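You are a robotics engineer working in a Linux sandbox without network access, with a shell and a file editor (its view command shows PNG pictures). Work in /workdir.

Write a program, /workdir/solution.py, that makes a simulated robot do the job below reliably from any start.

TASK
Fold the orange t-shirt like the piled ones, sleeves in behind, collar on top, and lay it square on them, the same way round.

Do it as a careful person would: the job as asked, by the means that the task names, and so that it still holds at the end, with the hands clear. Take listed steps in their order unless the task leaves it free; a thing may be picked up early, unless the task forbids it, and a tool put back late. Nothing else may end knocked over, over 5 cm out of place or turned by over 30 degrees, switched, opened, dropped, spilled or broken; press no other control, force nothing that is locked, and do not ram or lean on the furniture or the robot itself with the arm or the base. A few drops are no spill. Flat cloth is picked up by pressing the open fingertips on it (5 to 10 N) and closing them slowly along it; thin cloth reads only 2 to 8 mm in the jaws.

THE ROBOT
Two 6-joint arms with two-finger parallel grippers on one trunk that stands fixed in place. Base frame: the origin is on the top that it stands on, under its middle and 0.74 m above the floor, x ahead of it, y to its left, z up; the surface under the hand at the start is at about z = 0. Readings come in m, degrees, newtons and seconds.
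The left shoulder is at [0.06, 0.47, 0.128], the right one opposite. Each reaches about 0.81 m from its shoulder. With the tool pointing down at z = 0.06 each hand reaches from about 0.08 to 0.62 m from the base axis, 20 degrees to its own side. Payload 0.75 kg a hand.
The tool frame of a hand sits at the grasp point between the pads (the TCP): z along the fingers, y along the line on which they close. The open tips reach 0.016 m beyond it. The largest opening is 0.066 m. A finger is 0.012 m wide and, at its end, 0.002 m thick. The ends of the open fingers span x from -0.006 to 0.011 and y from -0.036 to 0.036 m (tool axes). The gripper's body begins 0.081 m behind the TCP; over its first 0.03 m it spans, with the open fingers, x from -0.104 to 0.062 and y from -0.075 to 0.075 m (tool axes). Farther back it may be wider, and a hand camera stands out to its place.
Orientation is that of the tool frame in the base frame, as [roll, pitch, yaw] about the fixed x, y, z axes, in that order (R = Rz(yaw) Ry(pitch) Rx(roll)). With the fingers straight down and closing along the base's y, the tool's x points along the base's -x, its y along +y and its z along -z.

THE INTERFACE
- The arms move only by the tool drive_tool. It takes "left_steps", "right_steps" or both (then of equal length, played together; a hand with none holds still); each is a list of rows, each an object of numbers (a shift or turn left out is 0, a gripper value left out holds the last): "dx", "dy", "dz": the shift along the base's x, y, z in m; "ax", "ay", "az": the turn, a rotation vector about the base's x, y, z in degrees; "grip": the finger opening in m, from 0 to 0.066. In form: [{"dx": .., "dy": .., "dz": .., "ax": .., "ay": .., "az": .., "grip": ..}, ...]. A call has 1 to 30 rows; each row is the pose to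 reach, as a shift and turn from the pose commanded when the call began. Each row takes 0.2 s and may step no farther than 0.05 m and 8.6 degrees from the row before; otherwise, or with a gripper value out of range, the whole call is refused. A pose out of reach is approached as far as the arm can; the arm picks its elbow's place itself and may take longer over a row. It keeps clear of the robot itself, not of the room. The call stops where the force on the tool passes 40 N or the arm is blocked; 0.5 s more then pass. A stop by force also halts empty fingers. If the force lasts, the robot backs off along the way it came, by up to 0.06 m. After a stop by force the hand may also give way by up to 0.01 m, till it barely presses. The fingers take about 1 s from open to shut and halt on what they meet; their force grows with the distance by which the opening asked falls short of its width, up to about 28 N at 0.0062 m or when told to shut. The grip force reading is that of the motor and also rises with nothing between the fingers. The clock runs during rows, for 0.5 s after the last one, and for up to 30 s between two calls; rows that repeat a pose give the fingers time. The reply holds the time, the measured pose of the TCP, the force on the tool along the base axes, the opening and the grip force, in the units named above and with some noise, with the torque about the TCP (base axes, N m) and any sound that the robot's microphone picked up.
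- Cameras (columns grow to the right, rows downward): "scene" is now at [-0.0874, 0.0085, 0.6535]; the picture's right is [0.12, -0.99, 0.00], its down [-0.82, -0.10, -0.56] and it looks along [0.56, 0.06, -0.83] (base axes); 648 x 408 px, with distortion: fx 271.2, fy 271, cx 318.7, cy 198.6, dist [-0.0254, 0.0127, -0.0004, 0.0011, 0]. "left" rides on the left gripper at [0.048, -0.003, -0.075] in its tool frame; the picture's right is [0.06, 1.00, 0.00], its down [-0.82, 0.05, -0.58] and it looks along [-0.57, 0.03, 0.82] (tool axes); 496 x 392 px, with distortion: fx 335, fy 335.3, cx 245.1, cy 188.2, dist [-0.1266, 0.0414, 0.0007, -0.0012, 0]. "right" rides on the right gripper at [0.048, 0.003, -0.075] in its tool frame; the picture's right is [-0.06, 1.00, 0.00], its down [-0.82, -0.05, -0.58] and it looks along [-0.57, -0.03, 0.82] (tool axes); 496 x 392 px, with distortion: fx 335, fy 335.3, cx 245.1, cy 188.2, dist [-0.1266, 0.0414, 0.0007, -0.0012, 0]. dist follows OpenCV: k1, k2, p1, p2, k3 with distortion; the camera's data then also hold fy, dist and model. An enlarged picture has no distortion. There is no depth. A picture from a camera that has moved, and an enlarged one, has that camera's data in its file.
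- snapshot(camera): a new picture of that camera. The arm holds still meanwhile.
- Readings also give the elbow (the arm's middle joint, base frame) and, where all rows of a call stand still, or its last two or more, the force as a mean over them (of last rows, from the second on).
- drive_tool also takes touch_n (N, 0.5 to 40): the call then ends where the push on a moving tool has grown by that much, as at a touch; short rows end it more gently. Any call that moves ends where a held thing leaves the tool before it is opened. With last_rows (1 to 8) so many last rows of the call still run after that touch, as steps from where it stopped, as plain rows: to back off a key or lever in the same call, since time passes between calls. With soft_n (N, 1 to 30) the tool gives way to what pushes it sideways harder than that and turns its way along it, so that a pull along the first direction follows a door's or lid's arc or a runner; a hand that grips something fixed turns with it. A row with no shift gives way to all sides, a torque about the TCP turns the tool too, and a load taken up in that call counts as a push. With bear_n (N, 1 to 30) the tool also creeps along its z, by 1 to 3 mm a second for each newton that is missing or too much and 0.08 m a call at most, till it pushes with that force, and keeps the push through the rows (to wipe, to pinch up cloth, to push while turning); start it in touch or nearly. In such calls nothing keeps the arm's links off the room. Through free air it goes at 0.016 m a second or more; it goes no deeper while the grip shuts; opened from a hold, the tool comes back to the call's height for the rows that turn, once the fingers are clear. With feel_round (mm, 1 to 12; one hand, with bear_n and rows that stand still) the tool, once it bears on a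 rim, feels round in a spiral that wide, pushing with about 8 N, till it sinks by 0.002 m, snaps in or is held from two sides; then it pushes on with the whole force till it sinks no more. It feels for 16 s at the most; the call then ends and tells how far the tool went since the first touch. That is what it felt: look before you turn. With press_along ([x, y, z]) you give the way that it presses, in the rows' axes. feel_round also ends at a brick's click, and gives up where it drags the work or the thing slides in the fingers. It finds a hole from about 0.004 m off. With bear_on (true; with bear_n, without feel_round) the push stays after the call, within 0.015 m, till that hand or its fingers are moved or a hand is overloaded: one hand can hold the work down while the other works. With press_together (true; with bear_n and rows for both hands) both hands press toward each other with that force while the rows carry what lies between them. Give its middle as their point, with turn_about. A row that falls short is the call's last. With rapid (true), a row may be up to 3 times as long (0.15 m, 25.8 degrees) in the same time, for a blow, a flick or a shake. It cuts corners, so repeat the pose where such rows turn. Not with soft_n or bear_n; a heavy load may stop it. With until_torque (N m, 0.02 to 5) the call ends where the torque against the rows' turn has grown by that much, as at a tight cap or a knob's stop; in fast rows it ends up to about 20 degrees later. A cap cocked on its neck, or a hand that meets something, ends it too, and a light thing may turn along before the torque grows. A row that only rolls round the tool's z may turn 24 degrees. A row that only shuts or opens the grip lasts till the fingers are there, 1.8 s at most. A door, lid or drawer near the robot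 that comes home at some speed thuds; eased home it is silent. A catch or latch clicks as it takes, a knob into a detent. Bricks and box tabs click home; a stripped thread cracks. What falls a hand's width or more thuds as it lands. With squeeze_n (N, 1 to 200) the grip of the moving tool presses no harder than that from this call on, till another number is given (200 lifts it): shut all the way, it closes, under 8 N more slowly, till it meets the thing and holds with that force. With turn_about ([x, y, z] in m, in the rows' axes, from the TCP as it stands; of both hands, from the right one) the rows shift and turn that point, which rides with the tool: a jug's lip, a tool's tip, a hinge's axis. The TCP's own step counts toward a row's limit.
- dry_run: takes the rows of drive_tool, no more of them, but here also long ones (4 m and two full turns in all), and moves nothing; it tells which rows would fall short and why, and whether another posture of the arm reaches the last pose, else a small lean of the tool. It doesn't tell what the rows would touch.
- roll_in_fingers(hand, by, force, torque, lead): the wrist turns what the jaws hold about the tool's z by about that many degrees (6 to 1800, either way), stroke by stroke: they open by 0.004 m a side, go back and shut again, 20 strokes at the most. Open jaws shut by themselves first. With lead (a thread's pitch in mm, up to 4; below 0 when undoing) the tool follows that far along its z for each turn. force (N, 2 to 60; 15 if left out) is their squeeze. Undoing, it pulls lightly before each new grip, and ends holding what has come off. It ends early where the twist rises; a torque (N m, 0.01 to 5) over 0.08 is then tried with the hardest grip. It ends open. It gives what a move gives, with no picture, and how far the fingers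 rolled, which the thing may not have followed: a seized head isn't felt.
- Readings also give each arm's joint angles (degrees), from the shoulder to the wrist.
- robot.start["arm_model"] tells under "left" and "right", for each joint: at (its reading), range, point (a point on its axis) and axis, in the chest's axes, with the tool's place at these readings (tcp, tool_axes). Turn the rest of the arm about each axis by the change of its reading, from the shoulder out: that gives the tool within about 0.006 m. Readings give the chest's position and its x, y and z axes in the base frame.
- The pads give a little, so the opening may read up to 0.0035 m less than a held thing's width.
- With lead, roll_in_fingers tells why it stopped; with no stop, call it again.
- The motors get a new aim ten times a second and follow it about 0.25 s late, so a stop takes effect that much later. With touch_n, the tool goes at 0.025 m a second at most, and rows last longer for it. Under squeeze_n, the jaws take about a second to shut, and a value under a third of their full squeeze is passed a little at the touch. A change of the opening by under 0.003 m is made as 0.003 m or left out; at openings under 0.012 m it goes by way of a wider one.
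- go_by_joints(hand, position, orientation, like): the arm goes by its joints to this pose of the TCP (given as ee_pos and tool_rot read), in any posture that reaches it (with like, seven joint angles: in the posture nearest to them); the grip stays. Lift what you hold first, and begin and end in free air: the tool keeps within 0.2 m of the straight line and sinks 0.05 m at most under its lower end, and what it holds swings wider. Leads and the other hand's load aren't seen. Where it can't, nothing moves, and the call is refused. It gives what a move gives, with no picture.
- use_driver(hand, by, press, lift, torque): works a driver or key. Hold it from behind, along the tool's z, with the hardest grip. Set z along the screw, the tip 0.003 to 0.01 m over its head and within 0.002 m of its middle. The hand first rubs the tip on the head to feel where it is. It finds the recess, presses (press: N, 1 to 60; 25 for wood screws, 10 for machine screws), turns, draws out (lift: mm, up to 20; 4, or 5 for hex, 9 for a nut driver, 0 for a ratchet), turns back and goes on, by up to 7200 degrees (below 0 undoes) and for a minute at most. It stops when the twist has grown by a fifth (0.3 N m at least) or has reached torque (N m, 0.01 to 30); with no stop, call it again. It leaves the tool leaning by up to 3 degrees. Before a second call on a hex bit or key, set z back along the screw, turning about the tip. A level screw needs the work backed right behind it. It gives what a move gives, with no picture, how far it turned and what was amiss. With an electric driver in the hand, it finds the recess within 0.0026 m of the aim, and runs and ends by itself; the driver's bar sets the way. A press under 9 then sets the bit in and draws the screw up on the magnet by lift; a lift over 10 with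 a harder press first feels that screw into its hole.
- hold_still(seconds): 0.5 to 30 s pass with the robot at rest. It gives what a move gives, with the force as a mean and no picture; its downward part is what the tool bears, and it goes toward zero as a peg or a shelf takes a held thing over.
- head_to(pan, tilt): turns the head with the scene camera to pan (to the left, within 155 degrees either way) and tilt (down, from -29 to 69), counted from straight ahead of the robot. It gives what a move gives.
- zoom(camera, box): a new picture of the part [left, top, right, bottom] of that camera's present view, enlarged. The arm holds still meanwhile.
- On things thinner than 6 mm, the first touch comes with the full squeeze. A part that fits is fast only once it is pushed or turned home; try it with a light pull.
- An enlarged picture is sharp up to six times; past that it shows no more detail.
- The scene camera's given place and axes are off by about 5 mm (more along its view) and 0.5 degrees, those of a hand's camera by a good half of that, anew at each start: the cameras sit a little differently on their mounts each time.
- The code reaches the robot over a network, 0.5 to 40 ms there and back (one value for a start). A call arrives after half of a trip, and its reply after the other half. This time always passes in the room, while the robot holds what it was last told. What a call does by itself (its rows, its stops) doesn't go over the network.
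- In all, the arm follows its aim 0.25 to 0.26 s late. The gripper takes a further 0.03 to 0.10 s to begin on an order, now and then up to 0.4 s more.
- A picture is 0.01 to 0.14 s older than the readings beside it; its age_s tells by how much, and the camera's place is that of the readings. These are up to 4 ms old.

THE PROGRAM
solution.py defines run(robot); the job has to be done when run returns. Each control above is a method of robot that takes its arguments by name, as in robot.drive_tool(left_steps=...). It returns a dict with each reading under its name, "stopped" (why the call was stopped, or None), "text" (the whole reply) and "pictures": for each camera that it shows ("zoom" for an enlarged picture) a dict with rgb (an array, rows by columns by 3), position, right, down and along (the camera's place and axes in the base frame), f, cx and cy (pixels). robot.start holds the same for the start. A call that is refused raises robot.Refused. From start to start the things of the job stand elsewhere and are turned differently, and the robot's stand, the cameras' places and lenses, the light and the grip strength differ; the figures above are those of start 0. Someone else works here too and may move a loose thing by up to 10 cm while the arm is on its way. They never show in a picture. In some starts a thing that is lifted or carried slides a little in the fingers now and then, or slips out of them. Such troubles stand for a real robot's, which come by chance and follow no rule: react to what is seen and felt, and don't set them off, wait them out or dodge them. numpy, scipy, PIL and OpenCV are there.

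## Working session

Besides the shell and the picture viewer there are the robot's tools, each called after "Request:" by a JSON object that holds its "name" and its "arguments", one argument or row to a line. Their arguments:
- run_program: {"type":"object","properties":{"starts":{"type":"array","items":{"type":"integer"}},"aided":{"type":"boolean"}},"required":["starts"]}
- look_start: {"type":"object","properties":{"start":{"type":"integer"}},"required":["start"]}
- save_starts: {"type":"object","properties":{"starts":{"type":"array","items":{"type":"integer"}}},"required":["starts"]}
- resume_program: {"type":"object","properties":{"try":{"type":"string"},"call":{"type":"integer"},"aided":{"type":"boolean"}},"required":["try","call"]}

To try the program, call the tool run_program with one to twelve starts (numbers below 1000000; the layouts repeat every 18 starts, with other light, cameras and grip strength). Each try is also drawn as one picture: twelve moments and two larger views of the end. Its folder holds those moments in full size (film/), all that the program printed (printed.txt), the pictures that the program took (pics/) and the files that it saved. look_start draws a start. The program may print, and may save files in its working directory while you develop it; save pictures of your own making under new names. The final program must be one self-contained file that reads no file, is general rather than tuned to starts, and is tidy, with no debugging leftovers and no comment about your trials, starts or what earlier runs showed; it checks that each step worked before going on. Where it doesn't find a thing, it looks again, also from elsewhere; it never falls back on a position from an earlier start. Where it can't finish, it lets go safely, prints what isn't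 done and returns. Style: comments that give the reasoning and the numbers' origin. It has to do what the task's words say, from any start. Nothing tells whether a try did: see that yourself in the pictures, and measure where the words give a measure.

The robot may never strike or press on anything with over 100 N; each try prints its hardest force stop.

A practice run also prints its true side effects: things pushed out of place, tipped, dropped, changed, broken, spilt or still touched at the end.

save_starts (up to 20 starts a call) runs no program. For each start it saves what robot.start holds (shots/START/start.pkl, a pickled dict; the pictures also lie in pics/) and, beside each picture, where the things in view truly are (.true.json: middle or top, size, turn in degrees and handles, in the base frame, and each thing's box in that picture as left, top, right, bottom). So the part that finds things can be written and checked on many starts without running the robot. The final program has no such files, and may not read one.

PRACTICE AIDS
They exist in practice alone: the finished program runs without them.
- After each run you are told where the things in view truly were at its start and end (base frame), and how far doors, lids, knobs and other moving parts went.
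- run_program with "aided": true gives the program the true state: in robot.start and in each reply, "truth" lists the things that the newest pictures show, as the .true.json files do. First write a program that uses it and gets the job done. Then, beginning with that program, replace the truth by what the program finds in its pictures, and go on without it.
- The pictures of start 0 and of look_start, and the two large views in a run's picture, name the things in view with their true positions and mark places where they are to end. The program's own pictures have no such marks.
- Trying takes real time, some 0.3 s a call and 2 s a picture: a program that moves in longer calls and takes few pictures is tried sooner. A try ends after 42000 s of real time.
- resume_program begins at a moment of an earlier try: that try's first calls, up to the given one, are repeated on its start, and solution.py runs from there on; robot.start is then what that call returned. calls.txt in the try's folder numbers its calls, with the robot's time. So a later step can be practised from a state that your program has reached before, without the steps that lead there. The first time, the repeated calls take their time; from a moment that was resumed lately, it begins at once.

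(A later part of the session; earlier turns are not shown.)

View /workdir/view/g.png

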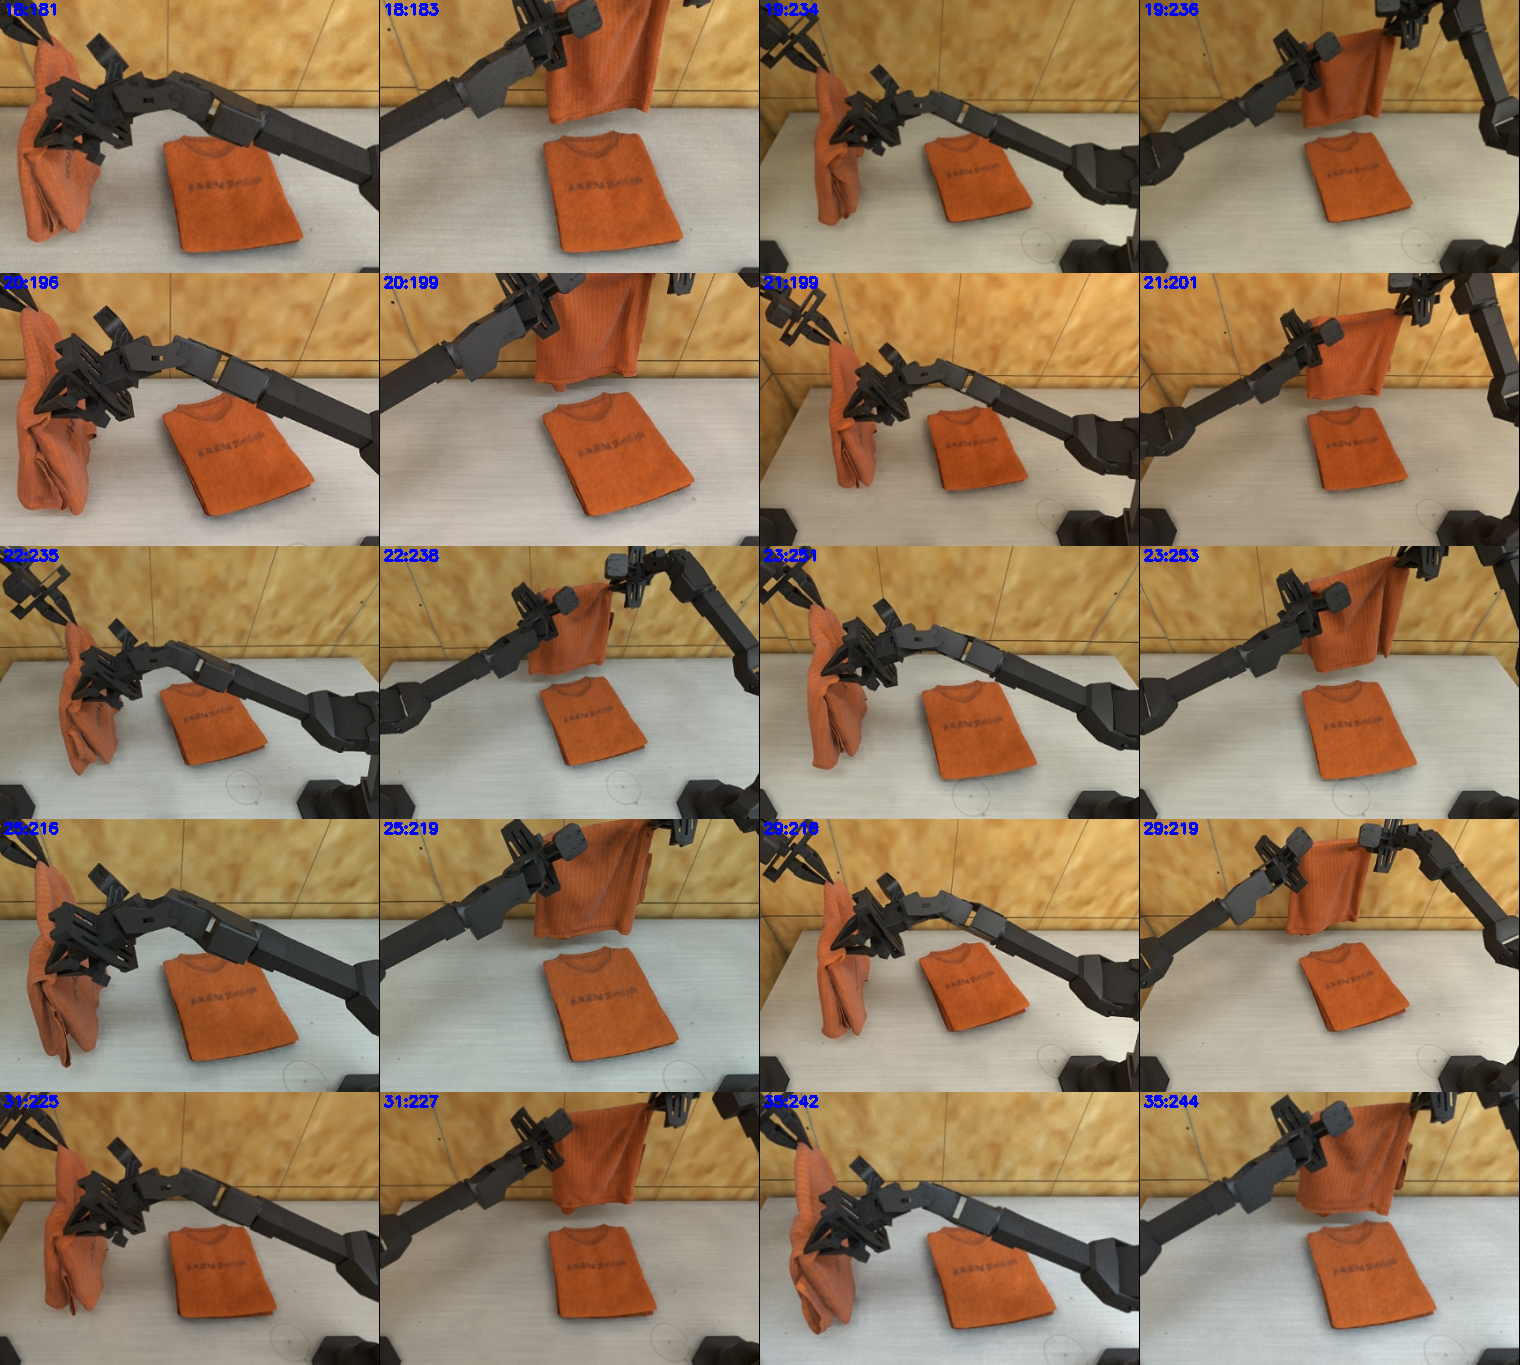

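```bash
cd /workdir; for s in 18 19 20 21 22 23 25 29 31 35; do echo "== $s $(head -1 runs/014_start$s/log.txt)"; grep -E "^Shape|  more|  flap|sleeve sticks" runs/014_start$s/log.txt | sed 's/np.float64//g; s/Frame([^)]*)//; s/array//g' | python3 -c "
import sys,re
for l in sys.stdin:
    print('  ',re.sub(r'(\d\.\d{3})\d+',r'\1',l.rstrip())[:170])
" | uniq; done
```

```text
== 18 {}
     more {'left': 0.031, 'right': 0.013} [0.015 0.399]
   Shape  length 0.687 widths 0.383 0.395 collar->low 0.153 ->high 0.231 notch 0.024 area 0.271
     sleeve sticks out 0.006 at 0.123
   Shape  length 0.687 widths 0.383 0.395 collar->low 0.153 ->high 0.230 notch 0.024 area 0.271
     flap {'left': ([ 0.167 , -0.116]), 'right': ([ 0.114, -0.627])} {'left': (-126.584), 'right': 0.0} {'left': (0.280), 'right': 0.28}
     more {'left': 0.089, 'right': 0.033} [0.052 0.324]
   Shape  length 0.684 widths 0.291 0.278 collar->low 0.154 ->high 0.137 notch 0.021 area 0.191
   Shape  length 0.687 widths 0.294 0.273 collar->low 0.151 ->high 0.143 notch 0.021 area 0.193
   Shape  length 0.687 widths 0.293 0.273 collar->low 0.151 ->high 0.142 notch 0.021 area 0.193
   Shape  length 0.351 widths 0.301 0.303 collar->low 0.164 ->high 0.137 notch 0.019 area 0.101
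   Shape  length 0.344 widths 0.311 0.301 collar->low 0.170 ->high 0.141 notch 0.019 area 0.100
   Shape  length 0.344 widths 0.311 0.300 collar->low 0.170 ->high 0.141 notch 0.019 area 0.100
== 19 {'far_u': 0.275, 'far_turn': 0.5, 'droop': 0.05}
     more {'left': 0.003, 'right': 0.0} [0.010 0.387]
   Shape  length 0.667 widths 0.391 0.385 collar->low 0.146 ->high 0.245 notch 0.018 area 0.265
   Shape  length 0.678 widths 0.375 0.385 collar->low 0.137 ->high 0.238 notch 0.019 area 0.265
     sleeve sticks out 0.010 at 0.139
   Shape  length 0.677 widths 0.375 0.384 collar->low 0.142 ->high 0.234 notch 0.019 area 0.265
     flap {'left': ([ 0.136, -0.078]), 'right': ([ 0.108, -0.632])} {'left': (-63.375), 'right': 0.0} {'left': (0.274), 'right': 0.28}
     more {'left': 0.044, 'right': 0.007} [0.023 0.294]
   Shape  length 0.678 widths 0.278 0.282 collar->low 0.152 ->high 0.127 notch 0.018 area 0.187
   Shape  length 0.670 widths 0.271 0.280 collar->low 0.143 ->high 0.128 notch 0.009 area 0.185
   Shape  length 0.671 widths 0.270 0.280 collar->low 0.139 ->high 0.131 notch 0.010 area 0.185
   Shape  length 0.342 widths 0.284 0.308 collar->low 0.159 ->high 0.124 notch 0.017 area 0.096
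   Shape  length 0.340 widths 0.291 0.305 collar->low 0.167 ->high 0.124 notch 0.017 area 0.096
== 20 {'far_turn': 0.5, 's': 0.045}
     more {'left': 0.068, 'right': 0.020} [0.041 0.410]
   Shape  length 0.655 widths 0.366 0.392 collar->low 0.135 ->high 0.231 notch 0.005 area 0.259
   Shape  length 0.681 widths 0.359 0.382 collar->low 0.116 ->high 0.243 notch 0.012 area 0.262
     sleeve sticks out -0.0 at 0.683
   Shape  length 0.681 widths 0.358 0.382 collar->low 0.116 ->high 0.242 notch 0.012 area 0.262
     flap {'left': ([ 0.156, -0.086]), 'right': ([ 0.090, -0.610])} {'left': (-64.492), 'right': 0.0} {'left': (0.261), 'right': 0.28}
     more {'left': 0.047, 'right': 0.039} [-0.026  0.279]
   Shape  length 0.673 widths 0.264 0.286 collar->low 0.120 ->high 0.144 notch 0.007 area 0.184
   Shape  length 0.669 widths 0.292 0.271 collar->low 0.127 ->high 0.164 notch 0.015 area 0.186
   Shape  length 0.669 widths 0.292 0.271 collar->low 0.127 ->high 0.164 notch 0.016 area 0.186
   Shape  length 0.352 widths 0.292 0.316 collar->low 0.128 ->high 0.164 notch 0.016 area 0.102
   Shape  length 0.345 widths 0.299 0.317 collar->low 0.136 ->high 0.163 notch 0.018 area 0.101
== 21 {'far_u': 0.35, 'droop': 0.05, 'deep': 0.04}
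     more {'left': 0.065, 'right': 0.013} [0.046 0.408]
   Shape  length 0.670 widths 0.361 0.399 collar->low 0.117 ->high 0.244 notch 0.000 area 0.256
   Shape  length 0.679 widths 0.359 0.394 collar->low 0.156 ->high 0.203 notch 0.002 area 0.258
     sleeve sticks out -0.0 at 0.684
   Shape  length 0.679 widths 0.359 0.394 collar->low 0.156 ->high 0.203 notch 0.002 area 0.258
     flap {'left': ([ 0.094, -0.053 ]), 'right': ([ 0.131, -0.608])} {'left': (-133.591), 'right': 0.0} {'left': (0.281), 'right': 0.28}
     more {'left': 0.056, 'right': 0.030} [0.037 0.313]
   Shape  length 0.676 widths 0.294 0.287 collar->low 0.127 ->high 0.167 notch 0.003 area 0.193
   Shape  length 0.627 widths 0.300 0.267 collar->low 0.165 ->high 0.135 notch 0.025 area 0.178
   Shape  length 0.627 widths 0.300 0.267 collar->low 0.165 ->high 0.135 notch 0.024 area 0.178
   Shape  length 0.353 widths 0.327 0.314 collar->low 0.165 ->high 0.163 notch 0.016 area 0.107
   Shape  length 0.348 widths 0.339 0.309 collar->low 0.170 ->high 0.168 notch 0.017 area 0.106
   Shape  length 0.347 widths 0.339 0.310 collar->low 0.170 ->high 0.168 notch 0.017 area 0.106
== 22 {'far_u': 0.275, 'far_turn': 0.5, 's': 0.045, 'droop': 0.05}
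     more {'left': 0.006, 'right': 0.0} [0.031 0.382    ]
   Shape  length 0.672 widths 0.400 0.370 collar->low 0.154 ->high 0.246 notch 0.018 area 0.263
   Shape  length 0.681 widths 0.384 0.368 collar->low 0.146 ->high 0.237 notch 0.017 area 0.263
     sleeve sticks out 0.049 at 0.143
   Shape  length 0.682 widths 0.380 0.369 collar->low 0.142 ->high 0.238 notch 0.017 area 0.260
     flap {'left': ([ 0.132, -0.093]), 'right': ([ 0.079 , -0.634])} {'left': (-62.914), 'right': 0.0} {'left': (0.275), 'right': 0.28}
     more {'left': 0.029, 'right': 0.041} [-0.019  0.285]
   Shape  length 0.679 widths 0.281 0.283 collar->low 0.144 ->high 0.136 notch 0.019 area 0.188
   Shape  length 0.675 widths 0.279 0.279 collar->low 0.143 ->high 0.135 notch 0.018 area 0.185
   Shape  length 0.346 widths 0.283 0.305 collar->low 0.146 ->high 0.137 notch 0.018 area 0.098
   Shape  length 0.342 widths 0.289 0.302 collar->low 0.145 ->high 0.144 notch 0.018 area 0.097
   Shape  length 0.341 widths 0.289 0.302 collar->low 0.145 ->high 0.144 notch 0.018 area 0.097
== 23 {'far_turn': 0.5, 'deep': 0.04}
     more {'left': 0.0, 'right': 0.012} [-0.013  0.390]
   Shape  length 0.666 widths 0.379 0.396 collar->low 0.128 ->high 0.252 notch 0.025 area 0.265
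   Shape  length 0.686 widths 0.364 0.393 collar->low 0.116 ->high 0.248 notch 0.024 area 0.267
     sleeve sticks out 0.021 at 0.149
   Shape  length 0.686 widths 0.364 0.393 collar->low 0.116 ->high 0.248 notch 0.024 area 0.267
     flap {'left': ([ 0.140, -0.108 ]), 'right': ([ 0.104, -0.642])} {'left': (-46.205), 'right': 0.0} {'left': (0.261), 'right': 0.28}
     more {'left': 0.048, 'right': 0.027} [-0.013  0.281]
   Shape  length 0.688 widths 0.257 0.292 collar->low 0.119 ->high 0.138 notch 0.024 area 0.187
   Shape  length 0.687 widths 0.267 0.290 collar->low 0.117 ->high 0.150 notch 0.022 area 0.190
   Shape  length 0.687 widths 0.267 0.289 collar->low 0.117 ->high 0.150 notch 0.022 area 0.190
   Shape  length 0.341 widths 0.302 0.301 collar->low 0.162 ->high 0.140 notch 0.018 area 0.098
   Shape  length 0.340 widths 0.305 0.305 collar->low 0.164 ->high 0.141 notch 0.019 area 0.098
   Shape  length 0.340 widths 0.304 0.304 collar->low 0.160 ->high 0.144 notch 0.019 area 0.098
== 25 {'far_u': 0.35, 's': 0.045}
     more {'left': 0.067, 'right': 0.030} [0.032     0.412]
   Shape  length 0.671 widths 0.353 0.399 collar->low 0.168 ->high 0.185 notch 0.006 area 0.259
   Shape  length 0.683 widths 0.353 0.398 collar->low 0.160 ->high 0.193 notch 0.007 area 0.263
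     sleeve sticks out 0.005 at 0.126
   Shape  length 0.683 widths 0.353 0.398 collar->low 0.160 ->high 0.193 notch 0.007 area 0.263
     flap {'left': ([ 0.101, -0.099]), 'right': ([ 0.105, -0.620])} {'left': (-94.956), 'right': 0.0} {'left': (0.283), 'right': 0.28}
     more {'left': 0.040, 'right': 0.041} [0.006 0.300]
   Shape  length 0.671 widths 0.267 0.289 collar->low 0.170 ->high 0.097 notch -0.001 area 0.186
   Shape  length 0.681 widths 0.299 0.277 collar->low 0.132 ->high 0.166 notch 0.020 area 0.197
   Shape  length 0.681 widths 0.299 0.277 collar->low 0.132 ->high 0.167 notch 0.020 area 0.197
   Shape  length 0.346 widths 0.349 0.310 collar->low 0.191 ->high 0.158 notch 0.017 area 0.107
   Shape  length 0.343 widths 0.363 0.309 collar->low 0.201 ->high 0.162 notch 0.019 area 0.107
   Shape  length 0.343 widths 0.360 0.310 collar->low 0.198 ->high 0.162 notch 0.019 area 0.107
== 29 {'droop': 0.05, 'deep': 0.032}
     more {'left': 0.014, 'right': 0.012} [0.001 0.394]
   Shape  length 0.687 widths 0.386 0.390 collar->low 0.143 ->high 0.243 notch 0.019 area 0.271
     sleeve sticks out 0.005 at 0.129
   Shape  length 0.687 widths 0.386 0.390 collar->low 0.143 ->high 0.243 notch 0.019 area 0.271
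     flap {'left': ([ 0.152 , -0.102]), 'right': ([ 0.097, -0.643])} {'left': (-122.909), 'right': 0.0} {'left': (0.275), 'right': 0.28}
     more {'left': 0.064, 'right': 0.034} [0.019 0.304]
   Shape  length 0.691 widths 0.278 0.292 collar->low 0.143 ->high 0.135 notch 0.019 area 0.193
   Shape  length 0.637 widths 0.277 0.289 collar->low 0.142 ->high 0.135 notch 0.018 area 0.179
   Shape  length 0.637 widths 0.277 0.288 collar->low 0.139 ->high 0.139 notch 0.018 area 0.179
   Shape  length 0.358 widths 0.299 0.299 collar->low 0.146 ->high 0.153 notch 0.019 area 0.102
   Shape  length 0.357 widths 0.303 0.301 collar->low 0.144 ->high 0.159 notch 0.019 area 0.102
   Shape  length 0.356 widths 0.300 0.302 collar->low 0.142 ->high 0.159 notch 0.018 area 0.103
== 31 {'far_turn': 0.5, 'droop': 0.05}
     more {'left': 0.067, 'right': 0.004} [0.056 0.406]
   Shape  length 0.668 widths 0.363 0.391 collar->low 0.135 ->high 0.228 notch 0.007 area 0.258
   Shape  length 0.689 widths 0.372 0.387 collar->low 0.129 ->high 0.244 notch 0.012 area 0.265
     sleeve sticks out -0.0 at 0.690
   Shape  length 0.688 widths 0.373 0.387 collar->low 0.129 ->high 0.244 notch 0.010 area 0.265
     flap {'left': ([ 0.144, -0.083]), 'right': ([ 0.112 , -0.619])} {'left': (-50.622), 'right': 0.0} {'left': (0.268), 'right': 0.28}
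     more {'left': 0.049, 'right': 0.002} [0.021 0.290]
   Shape  length 0.676 widths 0.266 0.283 collar->low 0.139 ->high 0.127 notch 0.005 area 0.182
   Shape  length 0.678 widths 0.269 0.268 collar->low 0.201 ->high 0.069 notch 0.011 area 0.178
   Shape  length 0.678 widths 0.270 0.268 collar->low 0.201 ->high 0.069 notch 0.011 area 0.178
   Shape  length 0.357 widths 0.300 0.303 collar->low 0.159 ->high 0.141 notch 0.010 area 0.101
   Shape  length 0.353 widths 0.328 0.304 collar->low 0.171 ->high 0.157 notch 0.015 area 0.104
   Shape  length 0.353 widths 0.328 0.304 collar->low 0.170 ->high 0.157 notch 0.014 area 0.104
== 35 {'s': 0.045, 'droop': 0.05, 'deep': 0.04}
     more {'left': 0.024, 'right': 0.0} [0.023 0.393]
   Shape  length 0.679 widths 0.395 0.388 collar->low 0.157 ->high 0.238 notch 0.021 area 0.265
     sleeve sticks out 0.028 at 0.127
   Shape  length 0.678 widths 0.395 0.388 collar->low 0.157 ->high 0.238 notch 0.020 area 0.265
     flap {'left': ([ 0.128, -0.065]), 'right': ([ 0.115, -0.621])} {'left': (-120.492), 'right': 0.0} {'left': (0.282), 'right': 0.28}
     more {'left': 0.020, 'right': 0.019} [0.005 0.289  ]
   Shape  length 0.679 widths 0.286 0.283 collar->low 0.158 ->high 0.127 notch 0.018 area 0.190
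   Shape  length 0.656 widths 0.275 0.279 collar->low 0.141 ->high 0.135 notch 0.010 area 0.183
   Shape  length 0.656 widths 0.275 0.279 collar->low 0.149 ->high 0.126 notch 0.009 area 0.183
   Shape  length 0.346 widths 0.305 0.309 collar->low 0.144 ->high 0.161 notch 0.018 area 0.102
   Shape  length 0.342 widths 0.308 0.310 collar->low 0.149 ->high 0.158 notch 0.019 area 0.101
   Shape  length 0.343 widths 0.307 0.310 collar->low 0.149 ->high 0.158 notch 0.018 area 0.101
```

```bash
cd /workdir; python dev/ph.py 014 18,19,20,21,23,25,31,35 390 'halve.carry' scene,left,right - 0,1,2 1; cp view/g.png view/g1.png; python dev/st.py 014 18,19,20,21,22,23,25,29,31,35 5 0.0016 0.1 0.6 -0.3 0.55 halve 2>&1 | tail -3; cat dev/st.py
```

```text
import sys,glob,re
sys.path.insert(0,'/workdir/dev')
from util import *
# st.py runno starts|all cols res x0 x1 y0 y1 step : top view of the first Shape after the last call of that step
no=sys.argv[1]; runs=sorted(glob.glob(f'/workdir/runs/{no}_*'),key=lambda r:int(re.findall(r'start(\d+)',r)[0]))
if sys.argv[2]!='all': runs=[r for r in runs if re.findall(r'start(\d+)',r)[0] in sys.argv[2].split(',')]
cols=int(sys.argv[3]); res,x0,x1,y0,y1=map(float,sys.argv[4:9]); ims=[]
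for r in runs:
  for step in sys.argv[9].split(','):
    L=open(r+'/log.txt').read().split('\n'); fs=[f for f in sorted(glob.glob(r+'/pics/*_scene.png')) if not f.split('/')[-1].startswith('000')]
    k=-1; f=None; armed=False
    for i,l in enumerate(L):
        if re.match(r'\s*\d+ \S*'+step,l): armed=True
        if '[scene]' in l:
            k+=1
            if armed and L[i+1].startswith('Shape'): f=fs[k]; armed=False
    if f:
        im=top(load(f),0.008,(x0,x1),(y0,y1),res); cv2.putText(im,re.findall(r'start(\d+)',r)[0]+':'+f.split('/')[-1][:3],(30,34),0,0.6,(255,0,0),2); ims.append(im)
while len(ims)%cols: ims.append(np.zeros_like(ims[0]))
cv2.imwrite('/workdir/view/t.png',np.vstack([np.hstack(ims[i:i+cols]) for i in range(0,len(ims),cols)]))
```

View /workdir/view/g1.png

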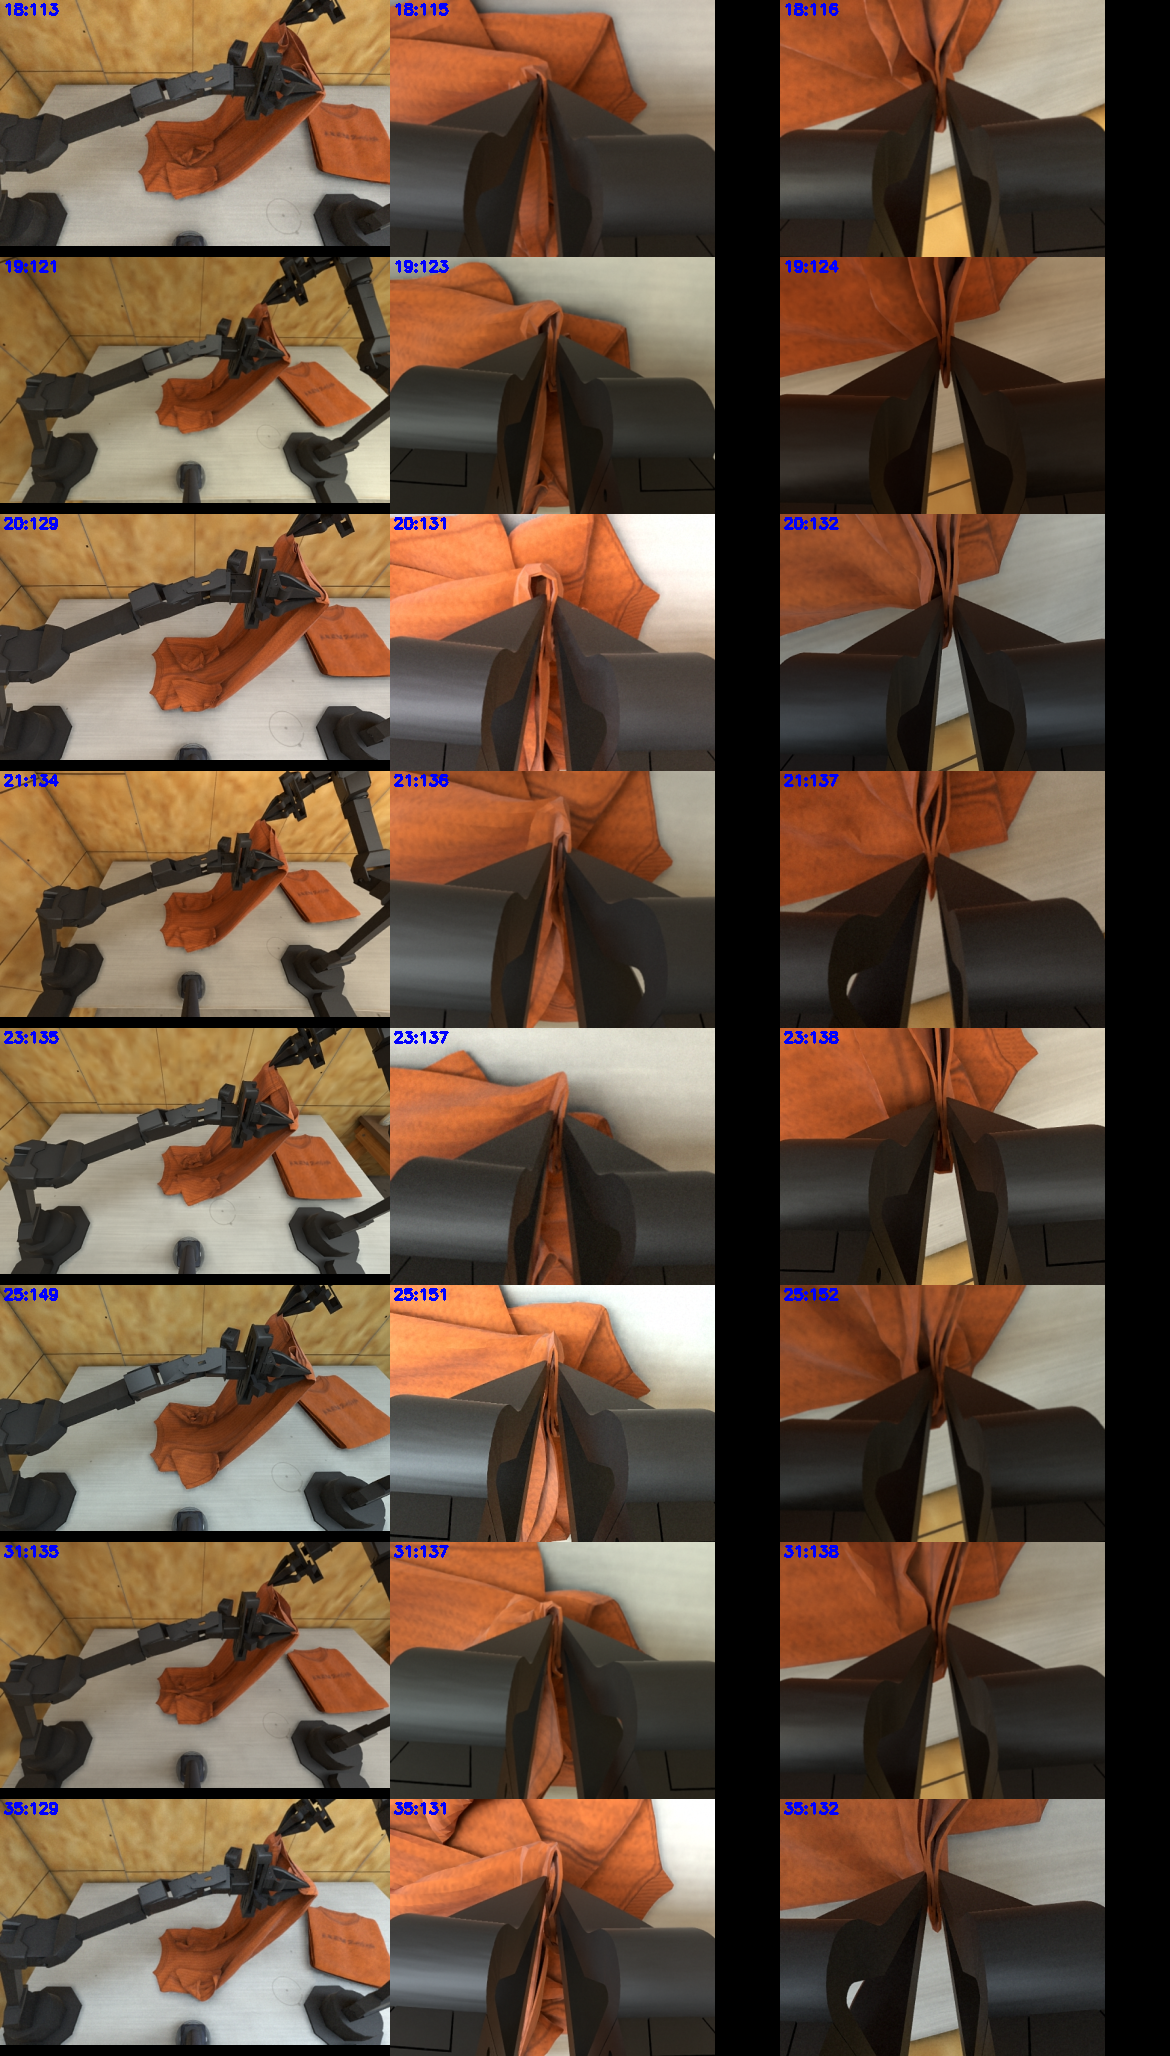

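View /workdir/view/t.png

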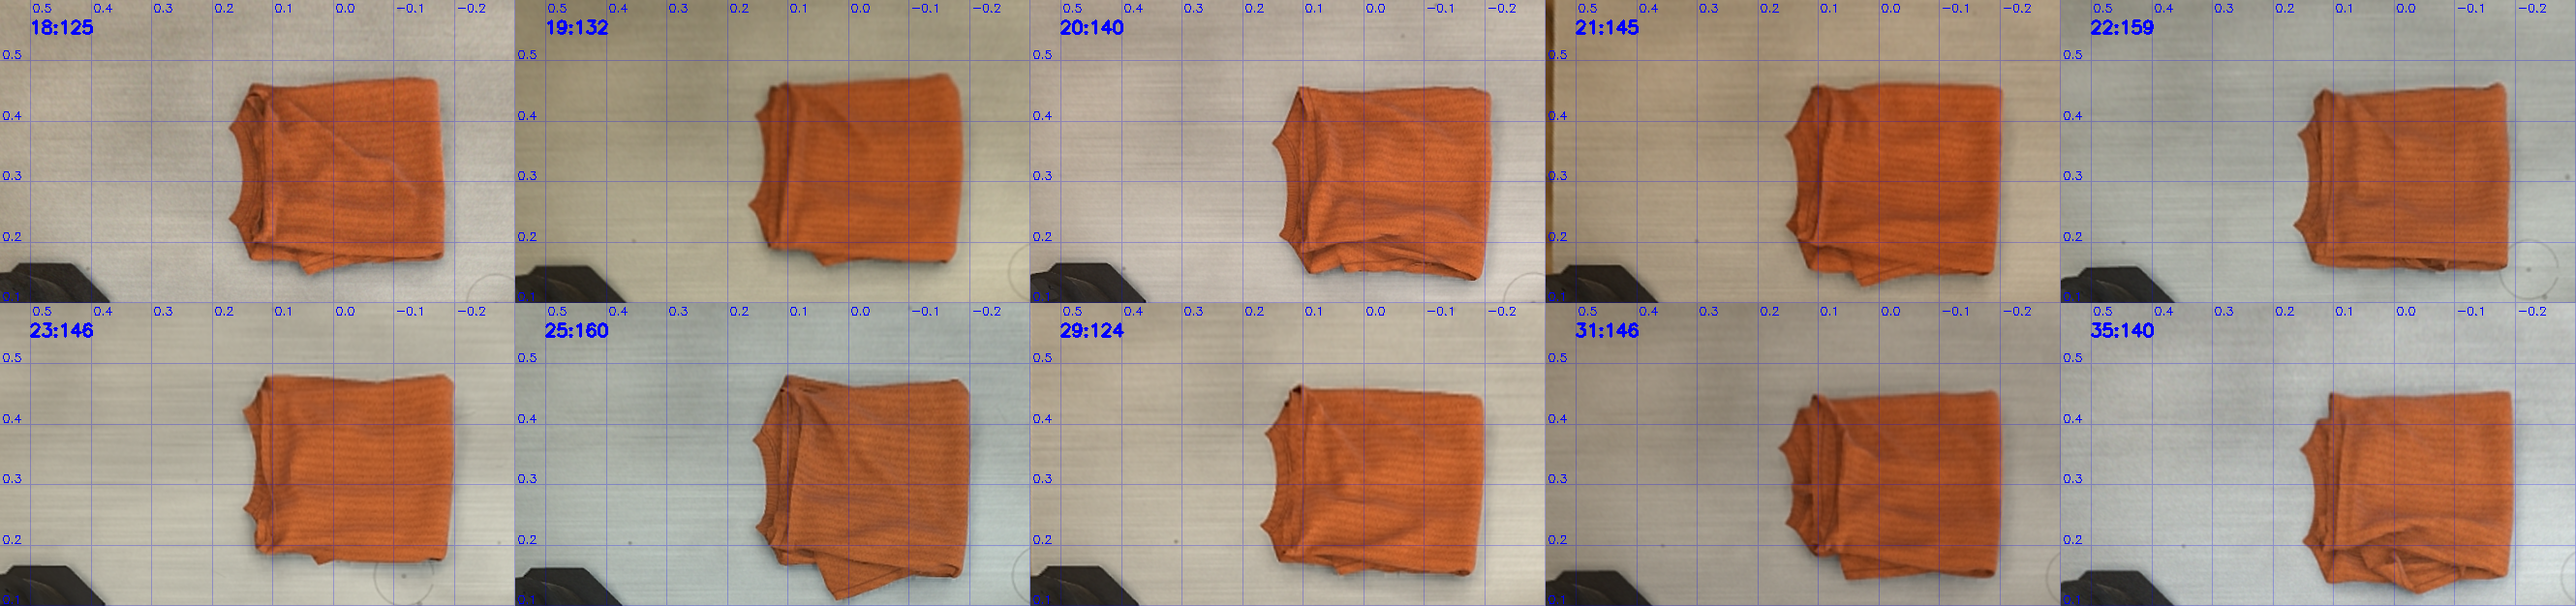

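```bash
cd /workdir; cat dev/util.py; cat dev/mock.py; cat dev/t2.py; cat dev/t3.py; sed -n '/halve.grasp\|grasp.aim/,$p' runs/014_start35/log.txt | grep -A12 "halve.carry" | head -40 | cut -c1-200
```

```text
import cv2,numpy as np,json,pickle
def load(path):
    p=json.load(open(path.replace('.png','.json')))
    p={k:(np.array(v) if isinstance(v,list) else v) for k,v in p.items()}
    p['rgb']=cv2.imread(path)[:,:,::-1].copy()
    return p
def project(p,P):
    d=np.asarray(P,float)-p['position']
    z=d@p['along']; z=np.where(z>1e-3,z,np.nan)
    x=d@p['right']/z; y=d@p['down']/z
    if 'dist' in p:
        k1,k2,p1,p2,k3=p['dist']; r=x*x+y*y; s=1+k1*r+k2*r*r+k3*r**3
        x,y=x*s+2*p1*x*y+p2*(r+2*x*x), y*s+p1*(r+2*y*y)+2*p2*x*y
    return np.stack([p['f']*x+p['cx'],p.get('fy',p['f'])*y+p['cy']],-1)
def top(p,z=0,x=(-0.2,0.9),y=(-1.0,0.8),res=0.0015,grid=True):
    xs=np.arange(x[1],x[0],-res); ys=np.arange(y[1],y[0],-res)
    X,Y=np.meshgrid(xs,ys,indexing='ij')
    uv=np.nan_to_num(project(p,np.stack([X,Y,np.full_like(X,z)],-1)),nan=-10).astype(np.float32)
    im=cv2.remap(p['rgb'],uv[...,0],uv[...,1],cv2.INTER_CUBIC)[:,:,::-1].copy()
    if grid:
        o=im.copy()
        for gx in np.arange(np.ceil(x[0]*10)/10,x[1],0.1):
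            r=int(round((x[1]-gx)/res)); cv2.line(o,(0,r),(im.shape[1],r),(255,0,0),1); cv2.putText(im,f'{gx:.1f}',(2,r-2),0,0.4,(255,0,0),1); cv2.putText(o,f'{gx:.1f}',(2,r-2),0,0.4,(255,0,0),1)
        for gy in np.arange(np.ceil(y[0]*10)/10,y[1],0.1):
            c=int(round((y[1]-gy)/res)); cv2.line(o,(c,0),(c,im.shape[0]),(255,0,0),1); cv2.putText(im,f'{gy:.1f}',(c+2,12),0,0.4,(255,0,0),1); cv2.putText(o,f'{gy:.1f}',(c+2,12),0,0.4,(255,0,0),1)
        im=cv2.addWeighted(im,0.75,o,0.25,0)
    return im
import sys,pickle,numpy as np,cv2
sys.path.insert(0,'/workdir/dev')
from scipy.spatial.transform import Rotation as Rot
def ik(sh,p,R):
    w=p-R.apply([0,0,0.2])-sh; az=np.arctan2(w[1],w[0]); r=np.hypot(w[0],w[1]); d=np.linalg.norm(w); a,b=0.306,0.30
    if d>a+b-0.005: return 'far %.3f'%d
    el=np.degrees(np.pi-np.arccos((a*a+b*b-d*d)/(2*a*b))); up=np.arctan2(w[2],r)+np.arccos((a*a+d*d-b*b)/(2*a*d))
    j2=90-np.degrees(up)-10   # from vertical, approx offset
    fa=up-np.radians(el); f=np.array([np.cos(az)*np.cos(fa),np.sin(az)*np.cos(fa),np.sin(fa)]); z=R.apply([0,0,1])
    j6=np.degrees(np.arccos(np.clip(f@z,-1,1)))
    side=np.array([-np.sin(az),np.cos(az),0]); n=np.cross(f,z); n/=np.linalg.norm(n)+1e-9
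    j5=np.degrees(np.arctan2(np.cross(side,n)@f,side@n)); y=R.apply([0,1,0]); j7=np.degrees(np.arctan2(np.cross(n,y)@z,n@y))
    out=[]
    if j6>120: out.append('pitch %.0f'%j6)
    if j6<15: out.append('wrist straight %.0f'%j6)
    if abs(j7)>160: out.append('roll %.0f'%j7)
    if abs(j5)>120: out.append('j5 %.0f'%j5)
    if j2<-70 or el>165: out.append('j2 %.0f el %.0f'%(j2,el))
    return ' '.join(out)
BALLS=np.array([(-0.09,0,-0.112,0.03),(-0.05,0,-0.13,0.018),(0.05,0,-0.078,0.014)]+[(x,y,-0.093,0.018) for x in(-0.02,0.02) for y in(-0.06,-0.03,0,0.03,0.06)]+[(0,0,z,0.032) for z in(-0.13,-0.165,-0.2)]+[(0,0,-0.04,0.022)])
def balls(sh,p,R):
    w=p-R.apply([0,0,0.2])-sh; az=np.arctan2(w[1],w[0]); r=np.hypot(w[0],w[1]); d=min(np.linalg.norm(w),0.6); a,b=0.306,0.30
    up=np.arctan2(w[2],r)+np.arccos((a*a+d*d-b*b)/(2*a*d)); el=a*np.array([np.cos(az)*np.cos(up),np.sin(az)*np.cos(up),np.sin(up)])
    arm=[(*(sh+el+(w-el)*f),0.035) for f in np.linspace(0,1,8)]
    return np.vstack([np.c_[p+R.apply(BALLS[:,:3]),BALLS[:,3]],arm])
class Mock:
    class Refused(Exception): pass
    def __init__(s,n=8):
        s.start=pickle.load(open(f'/workdir/shots/{n}/start.pkl','rb')); s.t=0; s.polys=[]
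        s.p={h:np.array(s.start[h+'_ee_pos']) for h in('left','right')}; s.R={h:Rot.from_euler('xyz',s.start[h+'_tool_rot'],degrees=True) for h in s.p}
        s.w=dict.fromkeys(s.p,0.066); s.f=dict.fromkeys(s.p,0); s.head=(0,50)
    def reply(s):
        r=dict(stopped=None,text='',t=round(s.t,1))
        for h in s.p: r.update({h+'_ee_pos':s.p[h].copy(),h+'_tool_rot':s.R[h].as_euler('xyz',degrees=True),h+'_width':s.w[h],h+'_gripper_force':28,h+'_wrist_force':[0,0,s.f[h]]})
        return r
    def head_to(s,pan,tilt): s.head=(pan,tilt); s.t+=1; return s.reply()
    def zoom(s,**k): return s.reply()
    def hold_still(s,seconds): s.t+=seconds; return s.reply()
    def drive_tool(s,**k):
        import traceback
        who='.'.join([f.name for f in traceback.extract_stack()[-6:-1] if f.name not in('drive','follow','still','<module>')][-2:])
        SH={h:np.array([0.06,0.47 if h=='left' else -0.47,0.128]) for h in s.p}
        base={h:(s.p[h],s.R[h]) for h in s.p}; hs=[h for h in s.p if k.get(h+'_steps')]; n=len(k[hs[0]+'_steps']); assert n<=30
        bad={h:[] for h in s.p}; gap=(9,); pole=(9,); low=(9,)
        for i in range(n):
            for h in hs:
                r=k[h+'_steps'][i]; p0,R0=base[h]
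                p=p0+[r.get(a,0) for a in('dx','dy','dz')]; R=Rot.from_rotvec([r.get(a,0) for a in('ax','ay','az')],degrees=True)*R0
                assert np.linalg.norm(p-s.p[h])<=0.05 and np.degrees((R*s.R[h].inv()).magnitude())<=8.6
                s.p[h],s.R[h]=p,R
                if 'grip' in r: assert 0<=r['grip']<=0.066; s.w[h]=max(r['grip'],0.0025)
                e=ik(SH[h],p,R)
                if e: bad[h].append(f'{p.round(2)} {e}')
                s.f[h]=k.get('bear_n',0)
            B={h:balls(SH[h],s.p[h],s.R[h]) for h in s.p}; L,R_=B['left'],B['right']
            d=np.linalg.norm(L[:,None,:3]-R_[None,:,:3],axis=-1)-L[:,None,3]-R_[None,:,3]
            gap=min(gap,(round(d.min(),3),np.unravel_index(d.argmin(),d.shape),tuple(s.p['left'].round(2)),tuple(s.p['right'].round(2))))
            for h in hs:
                d=np.hypot(B[h][:,0],B[h][:,1])-B[h][:,3]-np.where(B[h][:,2]<0.12,0.055,0.03); pole=min(pole,(round(d.min(),3),h,int(d.argmin()),tuple(s.p[h].round(2))))
                d=B[h][:13,2]-B[h][:13,3]; low=min(low,(round(d.min(),3),h,int(d.argmin()),tuple(s.p[h].round(2))))
        f=lambda t:str(t).replace('np.float64','').replace('np.int64','')
        for h in hs:
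            if bad[h]: print('   !!',who,h,len(bad[h]),bad[h][0],'...',bad[h][-1])
        if gap[0]<0.035: print('   !! gap',who,f(gap))
        if pole[0]<0.03: print('   !! pole',who,f(pole))
        if low[0]<0.03: print('   !! low',who,f(low))
        s.t+=0.5+0.2*n; return s.reply()
    def snapshot(s,camera):
        c=dict(s.start['pictures'][camera])
        if camera=='scene':
            R=Rot.from_euler('ZY',s.head,degrees=True); c.update(along=R.apply([1,0,0]),right=R.apply([0,-1,0]),down=R.apply([0,0,-1]))
        else:
            R=s.R[camera]; c.update(position=s.p[camera]+R.apply([0.048,0,-0.075]),right=R.apply([0,1,0]),down=R.apply([-0.819,0,-0.574]),along=R.apply([-0.574,0,0.819]))
        c.pop('dist'); H,W=c['rgb'].shape[:2]; u,v=np.meshgrid(np.arange(W),np.arange(H))
        d=c['along']+((u-c['cx'])/c['f'])[...,None]*c['right']+((v-c['cy'])/c['fy'])[...,None]*c['down']
        im=np.full((H,W,3),200,np.uint8)
        for poly,z in s.polys+getattr(s,'pile',[]):
            m=np.zeros((2400,2400),np.uint8); cv2.fillPoly(m,[((np.array(poly)+1.2)*1000).astype(np.int32)],1)
            t=(z-c['position'][2])/np.minimum(d[...,2],-1e-3); q=np.clip(((c['position']+t[...,None]*d)[...,:2]+1.2)*1000,0,2399).astype(int)
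            im[m[q[...,1],q[...,0]]>0]=(200,100,52)
        c['rgb']=im; r=s.reply(); r['pictures']={camera:c}; return r
def strip(w0,w1,L):
    "x across, y to the collar (0 at the tips)"
    return np.array([(-w0,-L),(w1,-L),(w1,-0.036),(0.093,-0.017),(0.077,0),(0.04,-0.022),(-0.04,-0.022),(-0.077,0),(-0.093,-0.017),(-w0,-0.036)])
import sys; sys.path.insert(0,'/workdir/dev')
import mock,sol,rig; from sol import *
rig.log=print
half=np.array([(-0.143,-0.63),(0.2485,-0.63),(0.2485,-0.25),(0.31,-0.25),(0.373,-0.11),(0.214,0),(0.093,0.043),(0.077,0.06),(0.04,0.038),(-0.04,0.038),(-0.077,0.06),(-0.093,0.043),(-0.143,0.025)])
sleeve=np.array([(-0.1,0),(-0.2,-0.08),(-0.17,-0.22),(-0.1,-0.25)])
for v,pile in [(dict(),Frame((0.47,-0.68),-19)),(dict(droop=0.06,far_u=0.275,far_turn=0.5),Frame((0.39,-0.645),19)),(dict(s=0.045,far_u=0.35,far_turn=1),Frame((0.44,-0.41),0))]:
    P.update(v); print('=====',v)
    m=mock.Mock(); job=Job(rig.Spy(m) if len(sys.argv)>1 else m); m.pile=[(pile.world(PILED),0.039)]
    m.polys=[(Frame((0.44,-0.22 if pile.origin[1]<-0.5 else -0.02),5).world(LOOSE),0.006)]
    old,olds=job.slide,job.shove
    def slide(now,goal,*a,**k):
        old(now,goal,*a,**k); m.polys=[(goal.world(now.local(q)),z) for q,z in m.polys]
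        if len(a)>2 and now is goal: m.polys=[(f.world(half),0.006),(f.world(sleeve),0.006)]
    def shove(*a):
        goal=olds(*a); m.pile=[(goal.world(PILED),m.pile[0][1]),(goal.world(PILED),0.005),(goal.world(PILED),0.02)]; return goal
    job.slide,job.shove=slide,shove
    job.park(); job.make_room(); job.first_side(); print('-- second')
    f=Frame((0.308,0.26),0); m.polys=[(f.world(half*[1,0.96]),0.006),(f.world(sleeve),0.006)]; job.smooth(); m.polys.pop(); job.second_side(); print('-- halve')
    m.polys=[(Frame((0.308,0.35),0).world(mock.strip(0.143,0.143,0.69)),0.006)]; job.line_up(); job.halve()
    m.polys=[(Frame((0.32,0.17),-4).world(mock.strip(0.143,0.143,0.36)),0.006)]
    for n in ('aside','fetch','place','restore'):
        print('--',n); getattr(job,n)()
        if n=='place': m.polys=[]; m.pile[0]=(m.pile[0][0],0.06)
    print('t',m.t)
import sys,time; sys.path.insert(0,'/workdir/dev')
from sol import *
rng=np.random.default_rng(int(sys.argv[1]) if len(sys.argv)>1 else 0); plate=np.array([0.06,-0.47])
H={0:(.384,-.595,-9),1:(.39,-.645,19),2:(.435,-.572,2),3:(.464,-.651,10),4:(.497,-.543,-3),5:(.368,-.56,5),6:(.439,-.558,3),7:(.452,-.632,20),8:(.392,-.572,8),9:(.401,-.557,10),10:(.447,-.593,-5),13:(.371,-.637,6),17:(.343,-.626,-19),20:(.35,-.6,20),21:(.5,-.62,-20),22:(.368,-.402,5)}
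def go(p,miss,bias):
    out=[]
    for i in range(10):
        if miss(*p)<(1 if i<6 else 1.5): return p,out
        l,b=plan_push(Frame(p,p[2]),miss,plate); tr=l if not(l<0 and p[1]>-0.2) else max(l,-0.13); e=arc(p,tr,b)
        q=np.array(arc((p[0],p[1],p[2]+bias[np.sign(l)]+rng.normal(0,1.2)),tr,b))+rng.normal(0,[0.004,0.005,1.2])
        if abs(l)>0.1: bias[np.sign(l)]-=0.6*np.clip(q[2]-e[2],-5,5)
        out.append(f'{tr:.2f}/{b:.1f}'+('!%.0f'%(1000*crowding(q,plate)) if crowding(q,plate)>0.01 else '')); p=q
    return p,out+['FAIL']
for n,h in H.items():
    bias={1:rng.normal(0,2),-1:rng.normal(0,2)}
    t=time.time(); p,o=go(np.array(h),in_reach_of_both,bias); p2,o2=go(p,around(Frame(h,h[2]),0.026,14),bias)
    print(n,h,*o,np.round(p,3).tolist(),'| back',*o2,np.round(p2-h,3).tolist())
113 halve.carry            t=131.3 (3624s) L [ 197 -202  428] Fz -1.2 w 3.8/20 | R [ 419 -235  439] Fz -1.4 w 3.8/19 
114   [scene]
  collar line 0.199 [-0.039 -0.047 -0.031 -0.009 -0.013 -0.019 -0.024 -0.027 -0.028 -0.03
 -0.038 -0.045 -0.027 -0.011 -0.013]
115 halve.carry            t=135.6 (3770s) L [198  52  79] Fz -1.0 w 3.8/20 | R [414  23  81] Fz -0.2 w 3.8/20 
116   [left]
  collar line 0.172 [-0.012  0.003  0.017  0.018  0.012]
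117   [right]
  collar line 0.172 [-0.001  0.008]
118 halve.carry            t=137.3 (3851s) L [210  98  43] Fz -0.5 w 3.8/20 | R [427  80  39] Fz 1.1 w 3.8/20 
119 halve.release          t=138.2 (3888s) L [210  98  43] Fz -0.1 w 19.8/0 | R [427  80  39] Fz 0.4 w 19.8/0 
120 halve.release          t=139.1 (3923s) L [211 128  54] Fz -1.2 w 19.8/0 | R [427 110  50] Fz 1.4 w 19.8/0 
121 halve.release          t=140.1 (3957s) L [211 128 111] Fz -0.5 w 35.0/0 | R [427 108  83] Fz -1.0 w 35.0/0 
122 release.park           t=144.0 (3975s) L [240 556 308] Fz -1.5 w 35.0/0 | R [ 242 -554  329] Fz -1.1 w 35.0/0 
124   [scene]
Shape Frame([ 0.291 -0.031], 1.8) length 0.346 widths 0.305 0.309 collar->low 0.144 ->high 0.161 notch 0.018 area 0.102
   TRUE {'top_z': 0.048, 'neck': [0.289, 0.135, 0.002], 'corners': [[0.447, 0.109, 0.009], [0.142, 0.115, 0.001], [0.15, -0.184, 0.015], [0.434, -0.186, 0.034]], 'own_corners': [[0.378, 0.097, 0.011],
125 aside.slide            t=148.1 (3989s) L [346  71  75] Fz -0.1 w 11.8/0 | R [ 232 -161   79] Fz -0.7 w 11.8/0 
126   [scene]
127 aside.slide            t=149.2 (4006s) L [352  64  37] Fz 0.5 w 11.8/0 | R [ 237 -149   36] Fz 1.2 w 11.8/0 
128 slide.bear             t=150.9 (4088s) L [352  64  26] Fz 2.8 w 11.8/0 | R [ 237 -149   28] Fz 1.4 w 11.8/0 
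129 slide.bear             t=152.1 (4146s) L [352  64  25] Fz 2.4 w 11.8/0 | R [ 237 -148   26] Fz 2.3 w 11.8/0 
```

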